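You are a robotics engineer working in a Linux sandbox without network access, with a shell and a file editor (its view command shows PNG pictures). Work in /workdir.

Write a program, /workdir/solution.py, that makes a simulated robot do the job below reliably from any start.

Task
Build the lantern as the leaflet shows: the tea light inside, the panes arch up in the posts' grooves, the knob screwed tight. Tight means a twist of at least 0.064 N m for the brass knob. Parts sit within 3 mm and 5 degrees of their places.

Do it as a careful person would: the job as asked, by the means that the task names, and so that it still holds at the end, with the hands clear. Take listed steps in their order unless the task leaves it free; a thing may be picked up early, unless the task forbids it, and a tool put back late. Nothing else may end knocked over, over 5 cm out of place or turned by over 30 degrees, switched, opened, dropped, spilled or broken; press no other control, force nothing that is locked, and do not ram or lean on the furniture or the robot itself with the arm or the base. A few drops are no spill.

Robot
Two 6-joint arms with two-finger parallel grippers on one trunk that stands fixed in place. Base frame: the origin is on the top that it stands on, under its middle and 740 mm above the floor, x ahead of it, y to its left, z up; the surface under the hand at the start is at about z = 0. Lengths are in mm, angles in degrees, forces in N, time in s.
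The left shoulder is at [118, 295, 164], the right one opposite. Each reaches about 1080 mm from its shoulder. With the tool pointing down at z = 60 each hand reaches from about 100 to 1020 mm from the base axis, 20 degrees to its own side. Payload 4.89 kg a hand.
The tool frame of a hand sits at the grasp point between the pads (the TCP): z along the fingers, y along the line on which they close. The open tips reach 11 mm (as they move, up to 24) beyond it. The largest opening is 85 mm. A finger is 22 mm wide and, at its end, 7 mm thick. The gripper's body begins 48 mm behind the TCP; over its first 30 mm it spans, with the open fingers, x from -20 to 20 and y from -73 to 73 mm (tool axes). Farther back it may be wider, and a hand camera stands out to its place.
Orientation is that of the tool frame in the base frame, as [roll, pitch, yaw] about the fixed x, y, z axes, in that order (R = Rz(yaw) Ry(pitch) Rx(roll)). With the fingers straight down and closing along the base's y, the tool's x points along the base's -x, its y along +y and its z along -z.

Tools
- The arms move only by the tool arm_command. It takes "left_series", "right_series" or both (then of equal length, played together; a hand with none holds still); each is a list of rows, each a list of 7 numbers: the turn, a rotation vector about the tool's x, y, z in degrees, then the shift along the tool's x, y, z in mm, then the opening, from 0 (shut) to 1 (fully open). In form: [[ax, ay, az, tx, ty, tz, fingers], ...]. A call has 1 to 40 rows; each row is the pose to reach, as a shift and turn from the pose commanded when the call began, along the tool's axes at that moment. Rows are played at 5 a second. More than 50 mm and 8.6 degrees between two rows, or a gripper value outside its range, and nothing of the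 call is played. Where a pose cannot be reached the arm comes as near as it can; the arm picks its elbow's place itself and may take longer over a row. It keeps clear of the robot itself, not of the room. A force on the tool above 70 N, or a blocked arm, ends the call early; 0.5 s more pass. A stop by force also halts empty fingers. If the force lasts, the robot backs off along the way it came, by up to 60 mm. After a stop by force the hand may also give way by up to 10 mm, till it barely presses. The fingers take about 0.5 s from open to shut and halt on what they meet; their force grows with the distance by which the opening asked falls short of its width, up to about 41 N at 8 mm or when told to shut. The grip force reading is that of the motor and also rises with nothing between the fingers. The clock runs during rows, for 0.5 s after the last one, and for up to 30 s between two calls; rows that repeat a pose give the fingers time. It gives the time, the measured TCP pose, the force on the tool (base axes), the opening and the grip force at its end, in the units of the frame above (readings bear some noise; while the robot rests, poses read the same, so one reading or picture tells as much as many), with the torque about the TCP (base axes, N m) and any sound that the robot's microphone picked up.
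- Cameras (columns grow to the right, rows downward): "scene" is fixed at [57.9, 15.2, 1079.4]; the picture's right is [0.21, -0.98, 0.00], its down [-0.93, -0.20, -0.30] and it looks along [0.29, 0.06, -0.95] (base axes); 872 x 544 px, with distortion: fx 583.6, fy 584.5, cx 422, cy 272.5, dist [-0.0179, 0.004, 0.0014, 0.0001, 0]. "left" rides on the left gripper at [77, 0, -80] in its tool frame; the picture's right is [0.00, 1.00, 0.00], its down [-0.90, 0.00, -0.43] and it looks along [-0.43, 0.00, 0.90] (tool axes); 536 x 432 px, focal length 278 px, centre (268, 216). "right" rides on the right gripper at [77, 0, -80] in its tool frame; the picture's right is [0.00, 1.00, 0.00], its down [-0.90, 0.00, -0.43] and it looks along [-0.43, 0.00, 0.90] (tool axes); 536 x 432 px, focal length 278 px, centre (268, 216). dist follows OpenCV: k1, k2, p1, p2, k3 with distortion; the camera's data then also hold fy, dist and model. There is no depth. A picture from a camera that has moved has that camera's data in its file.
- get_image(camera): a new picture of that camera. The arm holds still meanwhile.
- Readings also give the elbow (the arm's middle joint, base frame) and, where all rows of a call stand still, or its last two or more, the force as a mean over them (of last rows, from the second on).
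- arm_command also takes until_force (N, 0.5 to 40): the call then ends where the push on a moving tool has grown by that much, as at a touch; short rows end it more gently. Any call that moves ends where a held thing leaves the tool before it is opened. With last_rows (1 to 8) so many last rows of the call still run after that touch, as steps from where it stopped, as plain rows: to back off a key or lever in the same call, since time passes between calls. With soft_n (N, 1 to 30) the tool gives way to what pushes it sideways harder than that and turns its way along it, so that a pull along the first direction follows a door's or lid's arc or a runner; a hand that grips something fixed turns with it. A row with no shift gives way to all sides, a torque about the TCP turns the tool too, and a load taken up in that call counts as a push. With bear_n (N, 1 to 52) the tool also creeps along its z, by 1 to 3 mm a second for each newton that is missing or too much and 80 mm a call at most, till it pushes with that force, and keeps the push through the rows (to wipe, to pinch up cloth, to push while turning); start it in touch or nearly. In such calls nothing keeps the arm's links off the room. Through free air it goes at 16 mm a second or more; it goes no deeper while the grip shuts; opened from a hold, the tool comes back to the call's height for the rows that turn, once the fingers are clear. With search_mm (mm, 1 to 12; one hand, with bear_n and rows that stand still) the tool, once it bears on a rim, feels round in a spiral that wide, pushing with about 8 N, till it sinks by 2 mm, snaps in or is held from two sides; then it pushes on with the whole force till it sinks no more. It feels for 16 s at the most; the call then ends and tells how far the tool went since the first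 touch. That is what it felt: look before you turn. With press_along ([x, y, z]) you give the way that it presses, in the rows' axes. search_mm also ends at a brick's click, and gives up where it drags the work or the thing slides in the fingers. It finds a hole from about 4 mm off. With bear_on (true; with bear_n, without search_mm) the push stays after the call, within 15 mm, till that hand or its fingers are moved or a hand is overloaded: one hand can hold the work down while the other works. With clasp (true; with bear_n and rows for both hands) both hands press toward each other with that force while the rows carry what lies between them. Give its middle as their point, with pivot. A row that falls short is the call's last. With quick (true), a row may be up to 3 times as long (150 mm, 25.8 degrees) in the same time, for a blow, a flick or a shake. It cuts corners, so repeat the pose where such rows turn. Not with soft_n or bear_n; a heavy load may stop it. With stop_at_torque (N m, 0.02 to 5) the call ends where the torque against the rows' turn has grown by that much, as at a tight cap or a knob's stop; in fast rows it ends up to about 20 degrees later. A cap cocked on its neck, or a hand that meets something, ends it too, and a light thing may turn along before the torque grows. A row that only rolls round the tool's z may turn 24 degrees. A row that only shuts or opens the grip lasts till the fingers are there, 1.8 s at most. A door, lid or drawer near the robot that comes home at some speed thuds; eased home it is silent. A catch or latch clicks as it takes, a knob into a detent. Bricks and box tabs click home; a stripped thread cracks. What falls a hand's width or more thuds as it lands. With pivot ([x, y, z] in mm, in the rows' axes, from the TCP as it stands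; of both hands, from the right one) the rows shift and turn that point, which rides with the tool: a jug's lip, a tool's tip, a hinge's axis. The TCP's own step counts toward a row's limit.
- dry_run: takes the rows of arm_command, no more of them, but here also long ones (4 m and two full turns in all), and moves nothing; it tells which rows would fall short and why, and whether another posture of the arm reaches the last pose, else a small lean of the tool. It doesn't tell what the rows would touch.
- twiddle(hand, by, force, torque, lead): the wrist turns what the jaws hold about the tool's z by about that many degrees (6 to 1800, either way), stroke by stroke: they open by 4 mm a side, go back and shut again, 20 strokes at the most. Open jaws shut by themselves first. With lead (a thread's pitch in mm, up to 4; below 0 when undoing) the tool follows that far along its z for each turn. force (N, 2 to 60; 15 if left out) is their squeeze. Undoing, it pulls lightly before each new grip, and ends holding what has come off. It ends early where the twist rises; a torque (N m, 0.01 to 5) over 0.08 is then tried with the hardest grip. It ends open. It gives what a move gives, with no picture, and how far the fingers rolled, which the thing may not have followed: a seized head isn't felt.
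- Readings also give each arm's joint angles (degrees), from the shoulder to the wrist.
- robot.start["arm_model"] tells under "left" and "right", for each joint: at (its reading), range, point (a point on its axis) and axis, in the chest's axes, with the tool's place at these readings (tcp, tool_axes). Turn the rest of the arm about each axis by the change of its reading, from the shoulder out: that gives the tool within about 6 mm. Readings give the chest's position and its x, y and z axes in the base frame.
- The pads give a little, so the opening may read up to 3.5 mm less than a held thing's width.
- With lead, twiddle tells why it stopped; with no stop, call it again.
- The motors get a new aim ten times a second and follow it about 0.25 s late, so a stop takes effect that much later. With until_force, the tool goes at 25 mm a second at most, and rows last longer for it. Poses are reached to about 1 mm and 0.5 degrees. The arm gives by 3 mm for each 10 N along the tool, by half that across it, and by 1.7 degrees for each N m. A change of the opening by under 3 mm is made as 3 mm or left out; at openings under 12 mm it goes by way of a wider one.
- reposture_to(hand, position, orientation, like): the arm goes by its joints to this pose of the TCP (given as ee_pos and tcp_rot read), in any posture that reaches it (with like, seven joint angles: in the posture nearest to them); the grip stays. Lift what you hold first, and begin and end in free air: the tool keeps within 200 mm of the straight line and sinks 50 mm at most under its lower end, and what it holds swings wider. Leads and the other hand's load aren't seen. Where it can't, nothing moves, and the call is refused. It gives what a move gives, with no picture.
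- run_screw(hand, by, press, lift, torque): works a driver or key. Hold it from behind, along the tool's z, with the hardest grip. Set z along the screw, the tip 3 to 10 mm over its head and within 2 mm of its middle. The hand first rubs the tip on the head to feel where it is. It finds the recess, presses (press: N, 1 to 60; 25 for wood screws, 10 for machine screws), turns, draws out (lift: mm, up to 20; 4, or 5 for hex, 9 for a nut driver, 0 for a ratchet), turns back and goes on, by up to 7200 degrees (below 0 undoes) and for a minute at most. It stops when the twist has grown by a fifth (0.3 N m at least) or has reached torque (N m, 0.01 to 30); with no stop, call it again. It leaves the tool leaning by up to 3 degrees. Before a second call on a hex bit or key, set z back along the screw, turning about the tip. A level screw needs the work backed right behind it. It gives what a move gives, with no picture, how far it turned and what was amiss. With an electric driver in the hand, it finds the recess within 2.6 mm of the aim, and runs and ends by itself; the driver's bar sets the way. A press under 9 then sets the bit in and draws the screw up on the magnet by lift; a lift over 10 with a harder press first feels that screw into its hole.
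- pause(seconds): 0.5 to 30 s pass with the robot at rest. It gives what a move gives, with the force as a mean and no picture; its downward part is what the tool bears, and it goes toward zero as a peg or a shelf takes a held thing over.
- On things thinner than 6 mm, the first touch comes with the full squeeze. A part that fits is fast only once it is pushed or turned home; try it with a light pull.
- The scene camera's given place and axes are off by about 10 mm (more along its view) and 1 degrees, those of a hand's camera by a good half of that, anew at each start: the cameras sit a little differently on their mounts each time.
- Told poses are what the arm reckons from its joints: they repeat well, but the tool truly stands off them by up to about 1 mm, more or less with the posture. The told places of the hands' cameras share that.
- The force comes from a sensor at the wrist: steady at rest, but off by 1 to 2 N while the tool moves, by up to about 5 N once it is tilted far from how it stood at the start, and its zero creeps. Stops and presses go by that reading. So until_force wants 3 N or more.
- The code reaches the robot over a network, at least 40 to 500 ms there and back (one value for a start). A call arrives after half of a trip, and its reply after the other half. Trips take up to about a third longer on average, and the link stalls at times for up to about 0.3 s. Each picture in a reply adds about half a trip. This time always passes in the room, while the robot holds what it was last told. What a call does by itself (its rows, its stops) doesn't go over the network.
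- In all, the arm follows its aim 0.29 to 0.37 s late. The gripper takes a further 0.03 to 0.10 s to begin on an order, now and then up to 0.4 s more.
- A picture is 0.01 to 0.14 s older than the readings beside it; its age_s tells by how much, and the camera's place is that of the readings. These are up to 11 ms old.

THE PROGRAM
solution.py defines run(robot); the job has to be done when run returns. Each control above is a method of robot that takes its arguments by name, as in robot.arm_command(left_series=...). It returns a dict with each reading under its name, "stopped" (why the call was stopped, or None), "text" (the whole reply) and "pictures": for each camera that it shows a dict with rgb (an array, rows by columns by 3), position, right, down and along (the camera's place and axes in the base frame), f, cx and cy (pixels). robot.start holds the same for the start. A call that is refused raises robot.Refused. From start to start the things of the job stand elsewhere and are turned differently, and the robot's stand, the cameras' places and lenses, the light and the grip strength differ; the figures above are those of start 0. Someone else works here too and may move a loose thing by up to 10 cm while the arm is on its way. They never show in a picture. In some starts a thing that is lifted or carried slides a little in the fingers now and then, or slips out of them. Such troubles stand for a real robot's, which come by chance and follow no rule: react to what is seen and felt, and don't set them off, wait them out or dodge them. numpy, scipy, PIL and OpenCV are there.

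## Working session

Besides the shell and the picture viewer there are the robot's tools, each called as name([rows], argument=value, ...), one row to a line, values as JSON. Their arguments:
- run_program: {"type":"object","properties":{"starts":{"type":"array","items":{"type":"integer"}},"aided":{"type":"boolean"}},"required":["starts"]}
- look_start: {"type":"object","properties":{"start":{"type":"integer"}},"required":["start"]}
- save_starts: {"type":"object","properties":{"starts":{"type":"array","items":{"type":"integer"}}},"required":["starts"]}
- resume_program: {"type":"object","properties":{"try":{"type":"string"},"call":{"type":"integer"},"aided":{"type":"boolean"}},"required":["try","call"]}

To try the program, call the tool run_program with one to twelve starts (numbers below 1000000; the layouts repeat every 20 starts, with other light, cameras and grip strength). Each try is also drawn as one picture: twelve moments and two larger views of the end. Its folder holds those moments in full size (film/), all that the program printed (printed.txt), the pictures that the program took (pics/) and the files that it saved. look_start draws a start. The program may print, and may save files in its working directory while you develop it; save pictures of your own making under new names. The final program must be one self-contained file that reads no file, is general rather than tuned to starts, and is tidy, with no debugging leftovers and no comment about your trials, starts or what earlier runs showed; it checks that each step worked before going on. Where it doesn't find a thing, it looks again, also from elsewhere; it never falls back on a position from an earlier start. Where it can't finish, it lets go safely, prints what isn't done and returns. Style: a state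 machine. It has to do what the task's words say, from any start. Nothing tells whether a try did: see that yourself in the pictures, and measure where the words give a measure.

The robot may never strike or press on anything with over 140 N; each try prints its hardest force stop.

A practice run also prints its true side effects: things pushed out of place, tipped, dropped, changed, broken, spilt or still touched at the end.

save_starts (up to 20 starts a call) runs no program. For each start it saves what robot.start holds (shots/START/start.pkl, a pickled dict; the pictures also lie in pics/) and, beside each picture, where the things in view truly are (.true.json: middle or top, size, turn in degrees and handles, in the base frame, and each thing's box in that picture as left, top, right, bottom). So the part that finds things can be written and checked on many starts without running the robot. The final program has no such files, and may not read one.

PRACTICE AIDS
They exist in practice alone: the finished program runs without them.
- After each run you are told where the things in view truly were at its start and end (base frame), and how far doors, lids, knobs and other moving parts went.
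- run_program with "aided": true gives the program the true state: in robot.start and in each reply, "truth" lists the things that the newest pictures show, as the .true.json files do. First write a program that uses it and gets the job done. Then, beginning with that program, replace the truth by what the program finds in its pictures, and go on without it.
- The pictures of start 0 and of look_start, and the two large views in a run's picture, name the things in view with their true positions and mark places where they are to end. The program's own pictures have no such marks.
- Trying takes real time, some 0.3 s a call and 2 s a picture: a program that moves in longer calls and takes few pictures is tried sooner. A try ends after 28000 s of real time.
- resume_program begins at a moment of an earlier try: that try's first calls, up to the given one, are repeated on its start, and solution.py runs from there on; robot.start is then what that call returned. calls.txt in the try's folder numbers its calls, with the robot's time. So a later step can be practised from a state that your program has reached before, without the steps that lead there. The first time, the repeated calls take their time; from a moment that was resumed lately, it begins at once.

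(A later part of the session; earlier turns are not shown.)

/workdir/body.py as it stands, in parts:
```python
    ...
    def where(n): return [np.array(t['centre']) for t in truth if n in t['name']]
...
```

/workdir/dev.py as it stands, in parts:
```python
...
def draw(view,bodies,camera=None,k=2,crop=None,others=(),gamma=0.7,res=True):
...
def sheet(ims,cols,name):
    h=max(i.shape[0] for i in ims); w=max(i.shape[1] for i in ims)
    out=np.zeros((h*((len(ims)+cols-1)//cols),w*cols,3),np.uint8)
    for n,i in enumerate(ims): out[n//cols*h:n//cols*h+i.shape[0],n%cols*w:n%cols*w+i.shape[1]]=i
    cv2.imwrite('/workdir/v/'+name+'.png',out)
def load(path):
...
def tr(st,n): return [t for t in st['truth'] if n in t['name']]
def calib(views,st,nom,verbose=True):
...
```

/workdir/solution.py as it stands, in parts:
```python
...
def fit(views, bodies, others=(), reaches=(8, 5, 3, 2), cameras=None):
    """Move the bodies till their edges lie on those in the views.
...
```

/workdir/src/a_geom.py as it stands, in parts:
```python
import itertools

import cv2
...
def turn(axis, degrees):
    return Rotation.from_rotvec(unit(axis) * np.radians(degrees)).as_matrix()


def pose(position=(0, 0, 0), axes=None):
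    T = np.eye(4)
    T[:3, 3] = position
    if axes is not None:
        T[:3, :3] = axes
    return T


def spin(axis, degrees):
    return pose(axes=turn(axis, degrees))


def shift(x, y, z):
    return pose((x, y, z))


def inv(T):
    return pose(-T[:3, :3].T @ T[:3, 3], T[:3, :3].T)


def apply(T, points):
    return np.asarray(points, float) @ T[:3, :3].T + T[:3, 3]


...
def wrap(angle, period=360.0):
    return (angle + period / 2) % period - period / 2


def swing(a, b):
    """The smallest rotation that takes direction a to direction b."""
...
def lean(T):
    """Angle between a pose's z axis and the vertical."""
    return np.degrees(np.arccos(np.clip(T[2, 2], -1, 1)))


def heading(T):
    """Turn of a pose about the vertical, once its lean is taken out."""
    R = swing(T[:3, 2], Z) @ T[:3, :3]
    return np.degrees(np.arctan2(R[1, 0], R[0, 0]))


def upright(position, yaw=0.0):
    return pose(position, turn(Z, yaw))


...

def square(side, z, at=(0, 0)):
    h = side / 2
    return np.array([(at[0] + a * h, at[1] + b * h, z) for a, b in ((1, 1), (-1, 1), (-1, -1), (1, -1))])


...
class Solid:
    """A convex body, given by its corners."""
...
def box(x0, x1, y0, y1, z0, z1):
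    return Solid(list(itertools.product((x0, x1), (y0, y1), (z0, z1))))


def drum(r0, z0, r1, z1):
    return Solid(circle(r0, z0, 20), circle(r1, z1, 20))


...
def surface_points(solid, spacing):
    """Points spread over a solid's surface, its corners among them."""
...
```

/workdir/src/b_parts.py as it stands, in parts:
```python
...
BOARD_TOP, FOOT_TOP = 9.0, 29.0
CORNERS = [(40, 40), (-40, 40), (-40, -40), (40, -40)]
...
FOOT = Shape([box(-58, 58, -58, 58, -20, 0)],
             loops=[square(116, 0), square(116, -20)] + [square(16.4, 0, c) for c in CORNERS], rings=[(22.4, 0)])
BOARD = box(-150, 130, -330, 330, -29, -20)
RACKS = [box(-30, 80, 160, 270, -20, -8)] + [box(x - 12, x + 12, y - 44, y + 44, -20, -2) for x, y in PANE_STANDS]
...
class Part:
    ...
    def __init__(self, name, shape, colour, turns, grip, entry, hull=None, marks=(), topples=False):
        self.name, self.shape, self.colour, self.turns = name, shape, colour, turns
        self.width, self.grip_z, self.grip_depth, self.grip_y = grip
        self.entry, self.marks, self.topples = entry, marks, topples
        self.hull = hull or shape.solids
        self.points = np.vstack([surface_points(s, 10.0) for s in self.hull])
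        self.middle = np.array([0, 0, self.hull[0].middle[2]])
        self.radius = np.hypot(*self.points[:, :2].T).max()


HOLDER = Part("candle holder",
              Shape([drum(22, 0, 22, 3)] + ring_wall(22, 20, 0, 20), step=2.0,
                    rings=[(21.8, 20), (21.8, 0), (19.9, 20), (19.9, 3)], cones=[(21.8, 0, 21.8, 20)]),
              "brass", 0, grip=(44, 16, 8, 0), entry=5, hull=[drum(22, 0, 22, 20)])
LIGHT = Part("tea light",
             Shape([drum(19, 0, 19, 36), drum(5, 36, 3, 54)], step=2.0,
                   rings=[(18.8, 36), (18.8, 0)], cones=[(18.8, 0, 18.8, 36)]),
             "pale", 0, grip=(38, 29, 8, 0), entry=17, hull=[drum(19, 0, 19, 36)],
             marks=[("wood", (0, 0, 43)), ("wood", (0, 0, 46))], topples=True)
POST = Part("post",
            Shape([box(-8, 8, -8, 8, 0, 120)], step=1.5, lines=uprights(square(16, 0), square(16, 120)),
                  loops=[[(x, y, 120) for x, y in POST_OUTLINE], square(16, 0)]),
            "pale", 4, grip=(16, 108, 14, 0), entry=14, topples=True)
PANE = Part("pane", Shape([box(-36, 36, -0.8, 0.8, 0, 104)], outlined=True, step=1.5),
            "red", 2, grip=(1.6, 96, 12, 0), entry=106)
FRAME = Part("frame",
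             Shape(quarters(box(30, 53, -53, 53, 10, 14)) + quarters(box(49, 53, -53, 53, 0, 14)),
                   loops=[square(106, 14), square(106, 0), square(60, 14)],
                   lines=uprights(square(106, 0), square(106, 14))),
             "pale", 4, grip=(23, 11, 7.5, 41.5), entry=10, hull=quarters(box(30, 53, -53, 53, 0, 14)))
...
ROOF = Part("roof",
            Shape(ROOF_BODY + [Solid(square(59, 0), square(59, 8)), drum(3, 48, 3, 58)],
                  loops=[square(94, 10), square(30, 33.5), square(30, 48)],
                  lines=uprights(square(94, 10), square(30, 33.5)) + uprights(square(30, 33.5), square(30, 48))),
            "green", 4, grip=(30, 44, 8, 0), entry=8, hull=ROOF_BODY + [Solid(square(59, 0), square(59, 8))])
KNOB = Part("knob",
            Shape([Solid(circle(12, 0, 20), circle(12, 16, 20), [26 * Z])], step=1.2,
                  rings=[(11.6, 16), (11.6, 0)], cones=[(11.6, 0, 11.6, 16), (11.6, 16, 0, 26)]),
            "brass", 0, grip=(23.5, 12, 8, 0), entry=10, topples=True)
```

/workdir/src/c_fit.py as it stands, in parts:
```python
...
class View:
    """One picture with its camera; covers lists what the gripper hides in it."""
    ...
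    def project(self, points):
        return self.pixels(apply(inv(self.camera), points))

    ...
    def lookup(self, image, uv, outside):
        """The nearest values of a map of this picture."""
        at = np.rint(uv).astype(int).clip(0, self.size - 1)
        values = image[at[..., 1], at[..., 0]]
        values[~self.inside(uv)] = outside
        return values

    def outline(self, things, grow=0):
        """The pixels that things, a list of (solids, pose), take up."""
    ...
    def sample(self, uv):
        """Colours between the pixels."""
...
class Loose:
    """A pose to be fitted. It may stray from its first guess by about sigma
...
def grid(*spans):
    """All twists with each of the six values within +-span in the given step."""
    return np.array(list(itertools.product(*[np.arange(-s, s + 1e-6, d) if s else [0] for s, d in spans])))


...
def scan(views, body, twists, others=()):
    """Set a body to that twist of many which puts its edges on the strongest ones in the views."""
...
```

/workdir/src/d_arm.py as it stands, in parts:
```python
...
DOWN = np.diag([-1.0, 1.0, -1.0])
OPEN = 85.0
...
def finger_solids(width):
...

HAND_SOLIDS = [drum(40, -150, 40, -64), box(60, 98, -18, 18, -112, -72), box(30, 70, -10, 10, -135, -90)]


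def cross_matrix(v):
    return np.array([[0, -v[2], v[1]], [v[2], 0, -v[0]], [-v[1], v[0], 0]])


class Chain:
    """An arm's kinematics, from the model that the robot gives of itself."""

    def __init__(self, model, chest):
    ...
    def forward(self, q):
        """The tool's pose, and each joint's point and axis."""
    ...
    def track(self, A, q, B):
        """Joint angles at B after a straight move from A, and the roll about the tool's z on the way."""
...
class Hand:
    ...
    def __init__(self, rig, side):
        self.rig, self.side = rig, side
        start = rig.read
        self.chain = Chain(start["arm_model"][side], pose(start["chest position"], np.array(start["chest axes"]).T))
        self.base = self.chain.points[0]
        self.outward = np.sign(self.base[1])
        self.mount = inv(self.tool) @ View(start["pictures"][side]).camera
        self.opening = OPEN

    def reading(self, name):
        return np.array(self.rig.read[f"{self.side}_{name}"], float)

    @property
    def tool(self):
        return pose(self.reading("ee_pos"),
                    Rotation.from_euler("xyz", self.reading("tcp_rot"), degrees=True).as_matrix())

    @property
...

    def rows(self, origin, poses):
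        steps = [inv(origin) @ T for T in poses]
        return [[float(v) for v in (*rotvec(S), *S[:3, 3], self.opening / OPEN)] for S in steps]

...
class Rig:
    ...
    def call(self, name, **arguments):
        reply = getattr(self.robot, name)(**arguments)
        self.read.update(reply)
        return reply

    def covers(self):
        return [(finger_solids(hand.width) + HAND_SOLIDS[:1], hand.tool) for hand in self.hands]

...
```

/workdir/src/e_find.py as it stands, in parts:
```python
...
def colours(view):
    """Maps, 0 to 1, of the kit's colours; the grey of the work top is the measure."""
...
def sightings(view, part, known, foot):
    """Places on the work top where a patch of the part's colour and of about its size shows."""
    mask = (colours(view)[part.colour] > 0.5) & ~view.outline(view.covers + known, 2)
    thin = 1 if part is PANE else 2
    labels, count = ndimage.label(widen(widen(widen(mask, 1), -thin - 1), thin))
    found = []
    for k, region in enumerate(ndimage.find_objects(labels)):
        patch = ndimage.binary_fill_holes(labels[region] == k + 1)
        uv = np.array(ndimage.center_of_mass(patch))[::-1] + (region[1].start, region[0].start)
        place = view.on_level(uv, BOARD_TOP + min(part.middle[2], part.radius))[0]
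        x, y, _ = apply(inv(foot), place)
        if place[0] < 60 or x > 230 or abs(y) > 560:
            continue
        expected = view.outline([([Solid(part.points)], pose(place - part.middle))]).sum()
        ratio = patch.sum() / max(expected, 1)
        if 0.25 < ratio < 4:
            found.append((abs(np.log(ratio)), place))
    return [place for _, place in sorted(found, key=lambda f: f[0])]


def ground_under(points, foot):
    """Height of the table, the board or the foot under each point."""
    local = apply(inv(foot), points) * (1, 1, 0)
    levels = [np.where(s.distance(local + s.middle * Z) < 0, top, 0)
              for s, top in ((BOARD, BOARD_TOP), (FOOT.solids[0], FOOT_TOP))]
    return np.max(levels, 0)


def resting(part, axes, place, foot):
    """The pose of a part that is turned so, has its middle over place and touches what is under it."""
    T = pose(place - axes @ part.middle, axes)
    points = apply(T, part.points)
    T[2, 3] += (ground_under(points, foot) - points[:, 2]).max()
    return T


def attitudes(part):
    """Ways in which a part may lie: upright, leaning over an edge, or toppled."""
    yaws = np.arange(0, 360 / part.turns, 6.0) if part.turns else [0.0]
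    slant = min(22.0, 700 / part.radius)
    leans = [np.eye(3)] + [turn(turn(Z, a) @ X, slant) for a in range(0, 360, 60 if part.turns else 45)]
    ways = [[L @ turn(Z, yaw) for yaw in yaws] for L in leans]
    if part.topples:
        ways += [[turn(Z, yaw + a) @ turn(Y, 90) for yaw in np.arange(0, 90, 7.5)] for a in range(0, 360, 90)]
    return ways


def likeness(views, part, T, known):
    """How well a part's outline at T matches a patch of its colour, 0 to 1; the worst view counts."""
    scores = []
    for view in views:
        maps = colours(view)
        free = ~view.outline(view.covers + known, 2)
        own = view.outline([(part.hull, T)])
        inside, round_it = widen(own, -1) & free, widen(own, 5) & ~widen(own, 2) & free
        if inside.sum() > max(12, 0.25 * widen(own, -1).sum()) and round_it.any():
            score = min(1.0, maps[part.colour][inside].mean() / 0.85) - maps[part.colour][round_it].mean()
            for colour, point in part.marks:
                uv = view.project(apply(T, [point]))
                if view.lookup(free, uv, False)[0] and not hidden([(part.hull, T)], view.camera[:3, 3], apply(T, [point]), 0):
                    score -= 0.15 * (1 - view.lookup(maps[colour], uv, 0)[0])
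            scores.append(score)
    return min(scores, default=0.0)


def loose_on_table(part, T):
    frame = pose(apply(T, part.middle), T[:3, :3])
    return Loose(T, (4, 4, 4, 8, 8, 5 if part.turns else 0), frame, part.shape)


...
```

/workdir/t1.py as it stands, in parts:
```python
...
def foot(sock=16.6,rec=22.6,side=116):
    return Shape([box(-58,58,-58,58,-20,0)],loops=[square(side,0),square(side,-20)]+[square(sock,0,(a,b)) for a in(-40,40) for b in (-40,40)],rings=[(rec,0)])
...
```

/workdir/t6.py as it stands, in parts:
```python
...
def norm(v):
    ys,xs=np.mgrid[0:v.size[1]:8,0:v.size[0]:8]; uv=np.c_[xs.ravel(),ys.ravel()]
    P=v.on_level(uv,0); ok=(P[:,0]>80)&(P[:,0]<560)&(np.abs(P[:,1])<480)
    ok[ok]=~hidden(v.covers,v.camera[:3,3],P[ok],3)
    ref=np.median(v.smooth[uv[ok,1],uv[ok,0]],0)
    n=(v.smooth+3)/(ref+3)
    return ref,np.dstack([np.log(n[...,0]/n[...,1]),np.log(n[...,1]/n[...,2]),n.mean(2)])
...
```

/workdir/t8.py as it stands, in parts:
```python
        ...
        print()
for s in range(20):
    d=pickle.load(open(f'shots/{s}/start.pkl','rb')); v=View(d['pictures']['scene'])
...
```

```bash
cd /workdir; python3 - <<'EOF'
import re
p='src/b_parts.py'; s=open(p).read()
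s=s.replace("""        self.points = np.vstack([surface_points(s, 10.0) for s in self.hull])
        self.middle = np.array([0, 0, self.hull[0].middle[2]])
        self.radius = np.hypot(*self.points[:, :2].T).max()
""","""        self.size = np.linalg.norm(np.ptp(shape.corners, axis=0))
        self.points = np.vstack([surface_points(s, self.size / 25) for s in self.hull])
        self.middle = np.array([0, 0, self.hull[0].middle[2]])
        self.radius = np.hypot(*self.points[:, :2].T).max()
        self.envelope = Solid(*[s.corners for s in self.hull])
""")
s+='''

class Step:
    """A step of the leaflet: a part, its seat in the foot's frame and the earlier steps that carry it."""

    def __init__(self, part, seat, carriers=()):
        self.part, self.seat, self.carriers = part, seat, carriers
        self.thing = None


def leaflet_steps():
    holder = Step(HOLDER, shift(0, 0, -5))
    light = Step(LIGHT, shift(0, 0, -2), [holder])
    posts = [Step(POST, upright((x, y, -14), 180 + 90 * k)) for k, (x, y) in enumerate(CORNERS)]
    panes = [Step(PANE, spin(Z, 90 * k) @ shift(0, 40, 0), [posts[k], posts[(k + 1) % 4]]) for k in range(4)]
    frame = Step(FRAME, shift(0, 0, 96), posts)
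    roof = Step(ROOF, shift(0, 0, 102), [frame])
    knob = Step(KNOB, shift(0, 0, 150), [roof])
    return [holder, light, *posts, *panes, frame, roof, knob]
'''
open(p,'w').write(s)

p='src/d_arm.py'; s=open(p).read()
s=s.replace('''HAND_SOLIDS = [drum(40, -150, 40, -64), box(60, 98, -18, 18, -112, -72), box(30, 70, -10, 10, -135, -90)]
''','''HAND_SOLIDS = [drum(40, -150, 40, -64), box(60, 98, -18, 18, -112, -72), box(30, 70, -10, 10, -135, -90)]
WRIST, LINK_RADIUS = -242 * Z, 62.0


@functools.cache
def hand_points(width):
    """Points on the surface of a gripper that is so far open."""
    return np.vstack([surface_points(s, 4.0 if s.corners[:, 2].max() > 0 else 10.0)
                      for s in finger_solids(width) + HAND_SOLIDS])
''')
s=s.replace('''        self.outward = np.sign(self.base[1])
        self.mount = inv(self.tool) @ View(start["pictures"][side]).camera
        self.opening = OPEN
''','''        self.outward = np.sign(self.base[1])
        self.bias = np.eye(4)
        self.mount = inv(self.tool) @ View(start["pictures"][side]).camera
        self.opening = OPEN
        self.home = pose((340, self.outward * 287, 420), turn(Y, 15) @ DOWN)
        self.home_joints = self.chain.track(self.tool, self.joints, self.home)[0]
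''')
s=s.replace('''        return pose(self.reading("ee_pos"),
                    Rotation.from_euler("xyz", self.reading("tcp_rot"), degrees=True).as_matrix())
''','''        axes = Rotation.from_euler("xyz", self.reading("tcp_rot"), degrees=True).as_matrix()
        return self.bias @ pose(self.reading("ee_pos"), axes)
''')
s=s.replace('''    def rows(self, origin, poses):''','''    def posture(self, T):
        """Joint angles for a pose, or None where the arm cannot take it."""
        if np.linalg.norm((apply(T, WRIST) - self.base)[:2]) < 238:
            return None
        return self.chain.track(self.home, self.home_joints, T)[0]

    def links(self, q):
        """Points along the middle of the forearm and the wrist."""
        T, joints, _ = self.chain.forward(q)
        line = np.vstack([joints[2:5], apply(T, 1.1 * WRIST), apply(T, 0.85 * WRIST)])
        return np.vstack([np.linspace(a, b, 6) for a, b in zip(line, line[1:])])

    def rows(self, origin, poses):''')
s=s.replace('''    def covers(self):''','''    def scene(self):
        return View(self.call("get_image", camera="scene")["pictures"]["scene"], self.covers())

    def covers(self):''')
open(p,'w').write(s)
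p='src/a_geom.py'; s=open(p).read()
s=s.replace("import itertools\n","import functools\nimport itertools\n")
s=s.replace('''def square(side''','''def raised(T, height):
    return shift(0, 0, height) @ T


def level_match(points, seen):
    """The level shift and turn that take points nearest to where they are seen."""
    a, b = points - points.mean(0), seen - seen.mean(0)
    yaw = np.degrees(np.arctan2(np.cross(a, b)[:, 2].sum(), (a * b)[:, :2].sum()))
    return upright((*seen.mean(0)[:2], 0), yaw) @ shift(*-points.mean(0)[:2], 0)


def square(side''')
open(p,'w').write(s)

p='src/e_find.py'; s=open(p).read()
i=s.index('def ground_under'); j=s.index('def likeness')
s=s[:i]+'''def ground_under(points, foot):
    """Height of the table, the board, the racks or the foot under each point."""
    local = apply(inv(foot), points)
    height = np.zeros(local.shape[:-1])
    for solid in [BOARD] + RACKS + FOOT.solids:
        low, high = solid.corners.min(0), solid.corners.max(0)
        height[((local > low) & (local < high))[..., :2].all(-1)] = FOOT_TOP + high[2]
    return height


def resting(part, ways, place, foot):
    """The pose of a part that has its middle over place and is turned in that of the ways which lets it sink lowest."""
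    points = np.einsum("kij,nj->kni", ways, part.points - part.middle) + place
    rise = (ground_under(points, foot) - points[..., 2]).max(1)
    axes = ways[rise.argmin()]
    return pose(place + rise.min() * Z - axes @ part.middle, axes)


def settled(part, T, foot):
    """The pose that a part near T comes to: flat on what is under it, or tipped over an edge."""
    axis = T[:3, 2]
    axes = swing(axis, Z if lean(T) < 55 else axis * (1, 1, 0)) @ T[:3, :3]
    most = np.degrees(np.arctan2(BOARD_TOP, 0.8 * part.radius)) + 8
    tips = [np.eye(3)] + [turn(foot[:3, :3] @ turn(Z, 90 * k) @ X, a) for k in range(4) for a in np.linspace(0, most, 30)[1:]]
    return resting(part, np.array(tips) @ axes, apply(T, part.middle), foot)


def attitudes(part):
    """Ways in which a part may lie: upright, leaning over an edge, or toppled."""
    yaws = np.arange(0, 360 / part.turns, 6.0) if part.turns else [0.0]
    slant = min(22.0, 700 / part.radius)
    leans = [np.eye(3)] + [turn(turn(Z, a) @ X, slant) for a in range(0, 360, 90)]
    ways = [[L @ turn(Z, yaw) for yaw in yaws] for L in leans]
    if part.topples:
        ways += [[turn(Z, yaw + a) @ turn(Y, 90) for yaw in np.arange(0, 90, 7.5)] for a in range(0, 360, 90)]
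    return ways


'''+s[j:]
i=s.index('def loose_on_table')
s=s[:i]+'''def sureness(views, part, body, known):
    return 0.6 * likeness(views, part, body.pose, known) + 0.4 * body.support


def refit(views, part, T, known, sigma, reaches):
    """A part fitted from T on, by level shifts, a rise, and turns about its middle."""
    body = Loose(T, sigma, pose(apply(T, part.middle)), part.shape)
    fit(views, [body], known, reaches)
    return body


def refine(views, part, T, known, foot):
    """The pose of a loose part that is about at T, and how sure that is, 0 to 1."""
    turning = 5 if part.turns or lean(T) > 55 else 0
    free = refit(views, part, T, known, (4, 4, 4, 8, 8, turning), (6, 4, 3, 2))
    free = body = refit(views, part, free.pose, known, (4, 4, 4, 8, 8, turning), (3, 2))
    for reaches in ((6, 4, 3), (3, 2)):
        body = refit(views, part, settled(part, body.pose, foot), known, (4, 4, 0.4, 0.2, 0.2, turning), reaches)
    return max([(body.pose, sureness(views, part, body, known)), (free.pose, sureness(views, part, free, known) - 0.12)],
               key=lambda found: found[1])


def recognise(views, part, place, known, foot, reach=15):
    """The part's pose near place and how sure that is, 0 to 1."""
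    shifts = grid((reach, 3), (reach, 3), (0, 0))
    probes = part.points[::len(part.points) // 80 + 1]
    maps = [np.where(view.outline(view.covers + known, 1), 0.5, cv2.blur(colours(view)[part.colour], (3, 3)))
            for view in views]
    trials = []
    for ways in attitudes(part):
        poses = [resting(part, axes[None], place, foot) for axes in ways]
        points = np.array([apply(T, probes) for T in poses])[:, None] + shifts[None, :, None]
        merit = sum(view.lookup(m, view.project(points), 0.5).mean(-1) for view, m in zip(views, maps))
        i, j = np.unravel_index((merit - 1e-4 * np.abs(shifts).sum(1)).argmax(), merit.shape)
        trials.append((merit[i, j], pose(shifts[j]) @ poses[i]))
    enough = max(merit for merit, _ in trials) - 0.12 * len(views)
    return max((refine(views, part, T, known, foot) for merit, T in trials if merit > enough), key=lambda found: found[1])
'''
s=s.replace("view.outline([([Solid(part.points)], pose(place - part.middle))])","view.outline([([part.envelope], pose(place - part.middle))])")
open(p,'w').write(s)
EOF
sed -i 's/^for s in range(20):/for s in range(0):/' t8.py; time python3 t8.py
```

```text
0 foot [-5. -3. 10.] 0.0 0.74654704 1.2
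  leaf [   7.55   -4.51 -132.93] -2.1765923235846714
   frame tilt 0 [[11], [15], [32]] [3 0.90][3 0.88]
       -> [ 0.28 -0.05  0.17] lean 0.4 yaw -0.0 sure 0.74 t 1.2
   roof tilt 0 [[4], [6], [18]] [2 0.95][3 0.92]
       -> [-1.35  0.45  0.01] lean 0.1 yaw -0.7 sure 0.92 t 1.3
   holder tilt 15 [[2], [], [18]] [2 0.87]
       -> [-0.86  0.33  0.64] lean 14.5 yaw 0.0 sure 0.93 t 1.1
   light tilt 0 [[2, 154, 354, 193], [250, 14], [17, 276, 123, 91]] [2 0.98][167 0.27][384 0.32][170 -0.02][271 0.18][16 0.91]
       -> [-1.46 -0.18 -0.16] lean 0.1 yaw 0.0 sure 0.95 t 1.5
   knob tilt 0 [[2, 123], [], [22, 141]] [9 0.60][128 0.57]
2 foot [-9.  7. 10.] 0.0 0.751922 1.1
  leaf [   7.85   11.45 -132.94] 1.206642593053715
   frame tilt 0 [[1], [31], [27, 512, 303]] [2 0.90][2 0.93]
       -> [-0.23 -0.11  0.06] lean 0.0 yaw -0.2 sure 0.75 t 1.1
   roof tilt 0 [[], [1], [23]] [1 0.98]
       -> [-0.16  0.06 -0.11] lean 0.2 yaw -0.3 sure 0.95 t 1.3
   holder tilt 0 [[], [], [21]] 
       -> [-0.15 -0.02  0.54] lean 0.1 yaw 0.0 sure 0.96 t 1.0
   light tilt 22 [[6, 373], [223], [251, 17, 78, 247, 368, 432, 377]] [2 0.89][370 0.19][210 0.12]
       -> [-0.18  0.55 -0.97] lean 20.1 yaw 0.0 sure 0.94 t 1.0
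   knob tilt 0 [[1], [3], [132, 21]] [1 0.76][4 0.95]
       -> [0.36 0.55 1.65] lean 19.9 yaw 0.0 sure 0.80 t 1.3
5 foot [-9.  3. 10.] 0.0 0.7577386 1.3
  leaf [  23.96    0.28 -132.54] -2.998040175287443
   frame tilt 7 [[8], [4], [24, 331]] [1 0.90][1 0.95]
       -> [ 0.42 -0.07  0.11] lean 6.5 yaw 0.3 sure 0.84 t 1.2
   roof tilt 0 [[33], [1], [19]] [7 0.88][1 0.92]
       -> [-0.42 -0.25 -0.07] lean 0.4 yaw 0.1 sure 0.93 t 1.3
   holder tilt 0 [[2], [], []] [1 0.87]
       -> [-0.04  0.26  0.41] lean 0.1 yaw 0.0 sure 0.88 t 1.1
   light tilt 91 [[8, 52, 152, 510], [572, 363, 557, 623], [587, 8, 121, 399, 562, 655, 442]] [0 0.90][30 0.40][136 0.14][521 0.26][559 0.12][375 0.20][535 0.23][622 0.15]
   knob tilt 0 [[451, 8], [4], [17, 440]] [452 0.60][4 0.73][3 0.80]
       -> [1.61 0.56 1.03] lean 18.4 yaw 0.0 sure 0.80 t 1.3
8 foot [ 3. -3. 10.] 0.0 0.82559544 1.2
  leaf [  14.32  -18.28 -132.94] 2.1246168120599407
   frame tilt 0 [[3, 362], [22], [56]] [2 0.96][356 0.28][3 0.95]
       -> [-0.86 -0.2   0.53] lean 0.2 yaw -0.5 sure 0.83 t 1.1
   roof tilt 15 [[44], [8], [6]] [33 0.72][1 0.94]
       -> [-8.39  0.6   1.32] lean 16.3 yaw 0.2 sure 0.57 t 1.2
   holder tilt 0 [[], [], [4]] 
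       -> [-0.72  0.36 -0.24] lean 0.1 yaw 0.0 sure 0.97 t 1.0
   light tilt 0 [[54], [502, 290, 468, 426], [355, 509]] [93 0.44][479 0.09][308 0.25][474 0.19][394 0.23]
       -> [-0.81 -0.3  -0.5 ] lean 0.2 yaw 0.0 sure 0.84 t 1.6
   knob tilt 0 [[0], [2], [7, 225]] [4 0.79][5 0.83]
       -> [0.16 0.4  1.82] lean 17.8 yaw 0.0 sure 0.79 t 1.3
real	1m17.096s
user	1m17.056s
sys	0m0.492s
```

```bash
cd /workdir; cat > t9.py <<'EOF'
from dev import *
ims=[]
for s in (2,5,8):
    views,st,nom=load(f'runs/006_start{s}/shots.pkl')
    foot=calib(views,st,nom,False)['left']
    c=np.array(tr(st,'knob')[0]['centre'])
    vs=[v for v in views if v.tag=='knob']
    b=Loose(pose(c-13*Z),(2,2,.3,0,0,0),shape=KNOB.shape); fit(vs,[b],reaches=(3,2))
    print(b.x,b.support)
    for v in vs:
        ims.append(draw(v,[b],k=8,crop=300))
        uv=v.project(c); ims.append(cv2.resize(cv2.getRectSubPix(v.rgb[:,:,::-1].copy(),(50,50),tuple(map(float,uv))),(300,300),interpolation=cv2.INTER_CUBIC))
sheet(ims,4,'a')
EOF
python3 t9.py
```

```text
[0. 0. 0. 0. 0. 0.] 0.0
[0. 0. 0. 0. 0. 0.] 0.0
[0. 0. 0. 0. 0. 0.] 0.0
```

View /workdir/v/a.png

```bash
cd /workdir; sed -i 's/Solid(circle(12, 0, 20), circle(12, 16, 20), \[26 \* Z\])/Solid(circle(11.6, 0, 20), circle(11.6, 16, 20), [26 * Z])/; s/Shape(\[drum(19, 0, 19, 36), drum/Shape([drum(18.8, 0, 18.8, 36), drum/; s/Shape(\[drum(22, 0, 22, 3)\] + ring_wall(22, 20, 0, 20)/Shape([drum(21.8, 0, 21.8, 3)] + ring_wall(21.8, 20, 0, 20)/' src/b_parts.py; python3 t9.py
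```

```text
[-0.61  0.23 -0.06  0.   -0.    0.  ] 0.947136563876652
[-0.2   0.23  0.31 -0.    0.   -0.  ] 0.9649122807017544
[-0.73  0.02  0.05 -0.   -0.   -0.  ] 0.9210526315789473
```

View /workdir/v/a.png

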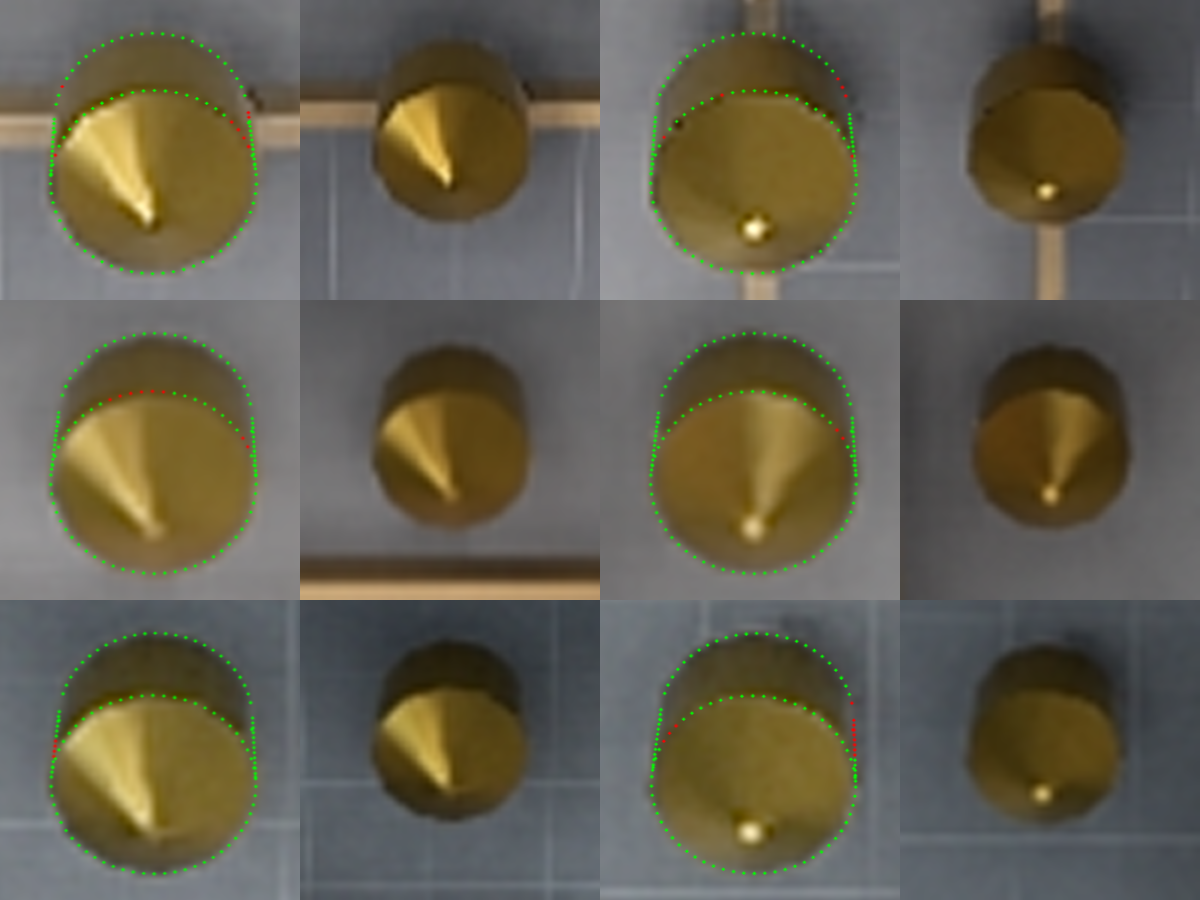

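```bash
cd /workdir; cat >> src/e_find.py <<'EOF'


def in_rack(views, part, T, known):
    """The fitted body of a post or a pane that stands in its rack about at T."""
    body = Loose(T, (2, 2, 0.4, 1.5 if part is PANE else 0.4, 0.4, 1), shape=part.shape)
    scan(views, body, grid((2, 1), (1, 1), (0, 0), (2.4, 0.6) if part is PANE else (0, 0), (0, 0), (0, 0)), known)
    fit(views, [body], known, reaches=(3, 2, 2))
    return body


def grooves_forward(views, T):
    """A post's pose, turned so that the dark notches in its top lie on its x and y, and how plain that is."""
    notch = np.array([(x, y, 120) for x in (5, 6, 7) for y in (-0.5, 0, 0.5)])
    solid = np.array([(x, y, 120) for x in (5, 6) for y in (-4.5, 4.5)])
    dark = np.zeros(4)
    for view, k in itertools.product(views, range(4)):
        inside, beside = (view.sample(view.project(apply(T @ spin(Z, 90 * k), p))).mean() for p in (notch, solid))
        dark[k] += (1 - inside / beside) / len(views)
    pairs = dark + np.roll(dark, -1)
    return T @ spin(Z, 90 * pairs.argmax()), np.diff(np.sort(pairs))[-1]
EOF
cat > t9.py <<'EOF'
from dev import *
ims=[]
for s in (0,2,5,8):
    views,st,nom=load(f'runs/006_start{s}/shots.pkl')
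    feet=calib(views,st,nom,False)
    foot=feet['left']
    posts=[foot@shift(x,y,-20) for x,y in POST_STANDS]
    vs=[v for v in views if v.tag=='post']
    for P in posts:
        known=[(FOOT.solids+RACKS,foot)]+[(POST.hull,Q) for Q in posts if Q is not P]
        b=in_rack(vs,POST,P,known)
        t=min(tr(st,'post'),key=lambda t:np.linalg.norm(np.array(t['centre'][:2])-P[:2,3]))
        print(s,b.x,round(b.support,2),[(round(wrap(heading(T)-t['yaw']-180)),round(float(c),3)) for T,c in [grooves_forward(w,b.pose) for w in (vs,vs[:1],vs[1:])]])
        if s in (0,5):
          for v in vs:
            uv=v.project(apply(b.pose,120*Z)); ims.append(cv2.resize(cv2.getRectSubPix(v.rgb[:,:,::-1].copy(),(60,60),tuple(map(float,uv))),(150,150),interpolation=cv2.INTER_CUBIC))
    foot=feet['right']
    panes=[foot@shift(x,y,-20)@spin(Z,90) for x,y in PANE_STANDS]
    vs=[v for v in views if v.tag=='pane']
    for P in panes:
        known=[(FOOT.solids+RACKS,foot)]+[(PANE.hull,Q) for Q in panes if Q is not P]
        b=in_rack(vs,PANE,P,known); print('   pane',b.x,round(b.support,2),b.spread)
sheet(ims,8,'a')
EOF
python3 t9.py
```

```text
0 [-0.83 -0.17  0.08 -0.06  0.21  0.69] 0.94 [(1, 0.536), (1, 0.499), (1, 0.554)]
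0 [-0.47 -0.51 -0.25 -0.14  0.03  0.42] 0.86 [(0, 0.429), (0, 0.363), (0, 0.494)]
0 [-1.02 -0.04  0.15  0.03  0.24  0.47] 0.86 [(0, 0.452), (0, 0.485), (0, 0.418)]
0 [-0.63 -0.25  0.17 -0.12  0.13  0.91] 0.77 [(1, 0.633), (1, 0.627), (1, 0.639)]
   pane [ 0.41  0.02  1.06 -1.96 -0.09 -0.22] 0.89 [0.21 0.11 0.19 0.08 0.16 0.06]
   pane [ 0.44  0.07  0.32 -2.08  0.05 -0.14] 0.89 [0.21 0.21 0.23 0.15 0.16 0.09]
   pane [ 0.85  0.11  0.49 -2.03 -0.29  0.12] 0.91 [0.18 0.13 0.18 0.08 0.14 0.06]
   pane [ 0.76  0.77 -0.06 -1.6  -0.01  0.09] 0.9 [0.11 0.2  0.18 0.14 0.09 0.1 ]
2 [ 0.88 -0.71 -0.29 -0.1   0.09  1.28] 0.94 [(1, 0.611), (1, 0.637), (1, 0.585)]
2 [ 1.2  -0.85 -0.4  -0.16 -0.22  1.36] 0.82 [(2, 0.499), (2, 0.519), (2, 0.48)]
2 [ 0.83 -1.09 -0.18 -0.28  0.03  0.41] 0.87 [(1, 0.456), (1, 0.504), (1, 0.408)]
2 [ 2.53  0.71 -0.6   0.48 -0.84 -1.26] 0.87 [(-1, 0.526), (-1, 0.587), (-1, 0.464)]
   pane [ 1.39 -0.5   0.83 -1.89 -0.09 -0.14] 0.97 [0.15 0.09 0.19 0.07 0.12 0.05]
   pane [ 1.99 -1.71 -0.15 -2.28 -0.33  0.41] 0.98 [0.18 0.19 0.19 0.14 0.14 0.08]
   pane [ 1.73 -0.65  0.25 -1.94 -0.32 -0.02] 0.99 [0.16 0.12 0.15 0.08 0.12 0.06]
   pane [ 1.24 -1.6  -0.2  -2.34 -0.08 -0.03] 0.78 [0.14 0.18 0.19 0.13 0.12 0.1 ]
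5 [ 0.32 -0.21 -0.11 -0.01 -0.1   0.71] 0.91 [(1, 0.363), (1, 0.162), (1, 0.565)]
5 [ 0.44 -0.44 -0.51 -0.13 -0.15  0.24] 0.86 [(0, 0.42), (0, 0.453), (0, 0.386)]
5 [ 0.1  -0.38 -0.1  -0.04 -0.11 -0.05] 0.81 [(0, 0.468), (0, 0.478), (0, 0.458)]
5 [ 0.11 -0.12 -0.32  0.02 -0.05  0.31] 0.81 [(0, 0.603), (0, 0.633), (0, 0.555)]
   pane [ 0.22  0.64  0.91 -1.87 -0.02 -0.11] 0.98 [0.15 0.09 0.18 0.06 0.12 0.05]
   pane [ 0.54  0.13  0.08 -2.12 -0.14  0.09] 0.89 [0.16 0.17 0.21 0.13 0.12 0.07]
   pane [ 0.41  0.39  0.73 -2.   -0.16  0.02] 0.95 [0.17 0.11 0.16 0.07 0.12 0.05]
   pane [ 0.28  0.29 -0.28 -1.92 -0.12  0.21] 0.97 [0.09 0.17 0.15 0.12 0.07 0.08]
8 [ 0.76 -1.33 -1.13 -0.12  0.03  0.89] 0.97 [(1, 0.401), (1, 0.147), (1, 0.655)]
8 [ 1.25 -1.39 -1.38 -0.41 -0.14  0.61] 0.89 [(1, 0.445), (1, 0.435), (1, 0.455)]
8 [ 0.12 -1.48 -0.8  -0.27  0.04  0.29] 0.87 [(0, 0.458), (0, 0.441), (0, 0.474)]
8 [ 0.67 -1.18 -0.91 -0.3  -0.08  1.41] 0.8 [(2, 0.653), (2, 0.669), (2, 0.622)]
   pane [ 0.71 -0.7   0.94 -1.89 -0.07 -0.11] 0.92 [0.16 0.09 0.19 0.07 0.13 0.06]
   pane [ 0.72 -1.05  0.09 -2.12  0.03  0.01] 0.96 [0.19 0.18 0.2  0.13 0.15 0.08]
   pane [ 1.09 -0.68  0.22 -1.93 -0.3   0.02] 0.97 [0.18 0.13 0.17 0.08 0.13 0.06]
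   pane [ 0.93 -0.78 -0.3  -1.9  -0.35  0.25] 0.96 [0.1  0.19 0.18 0.14 0.09 0.1 ]
```

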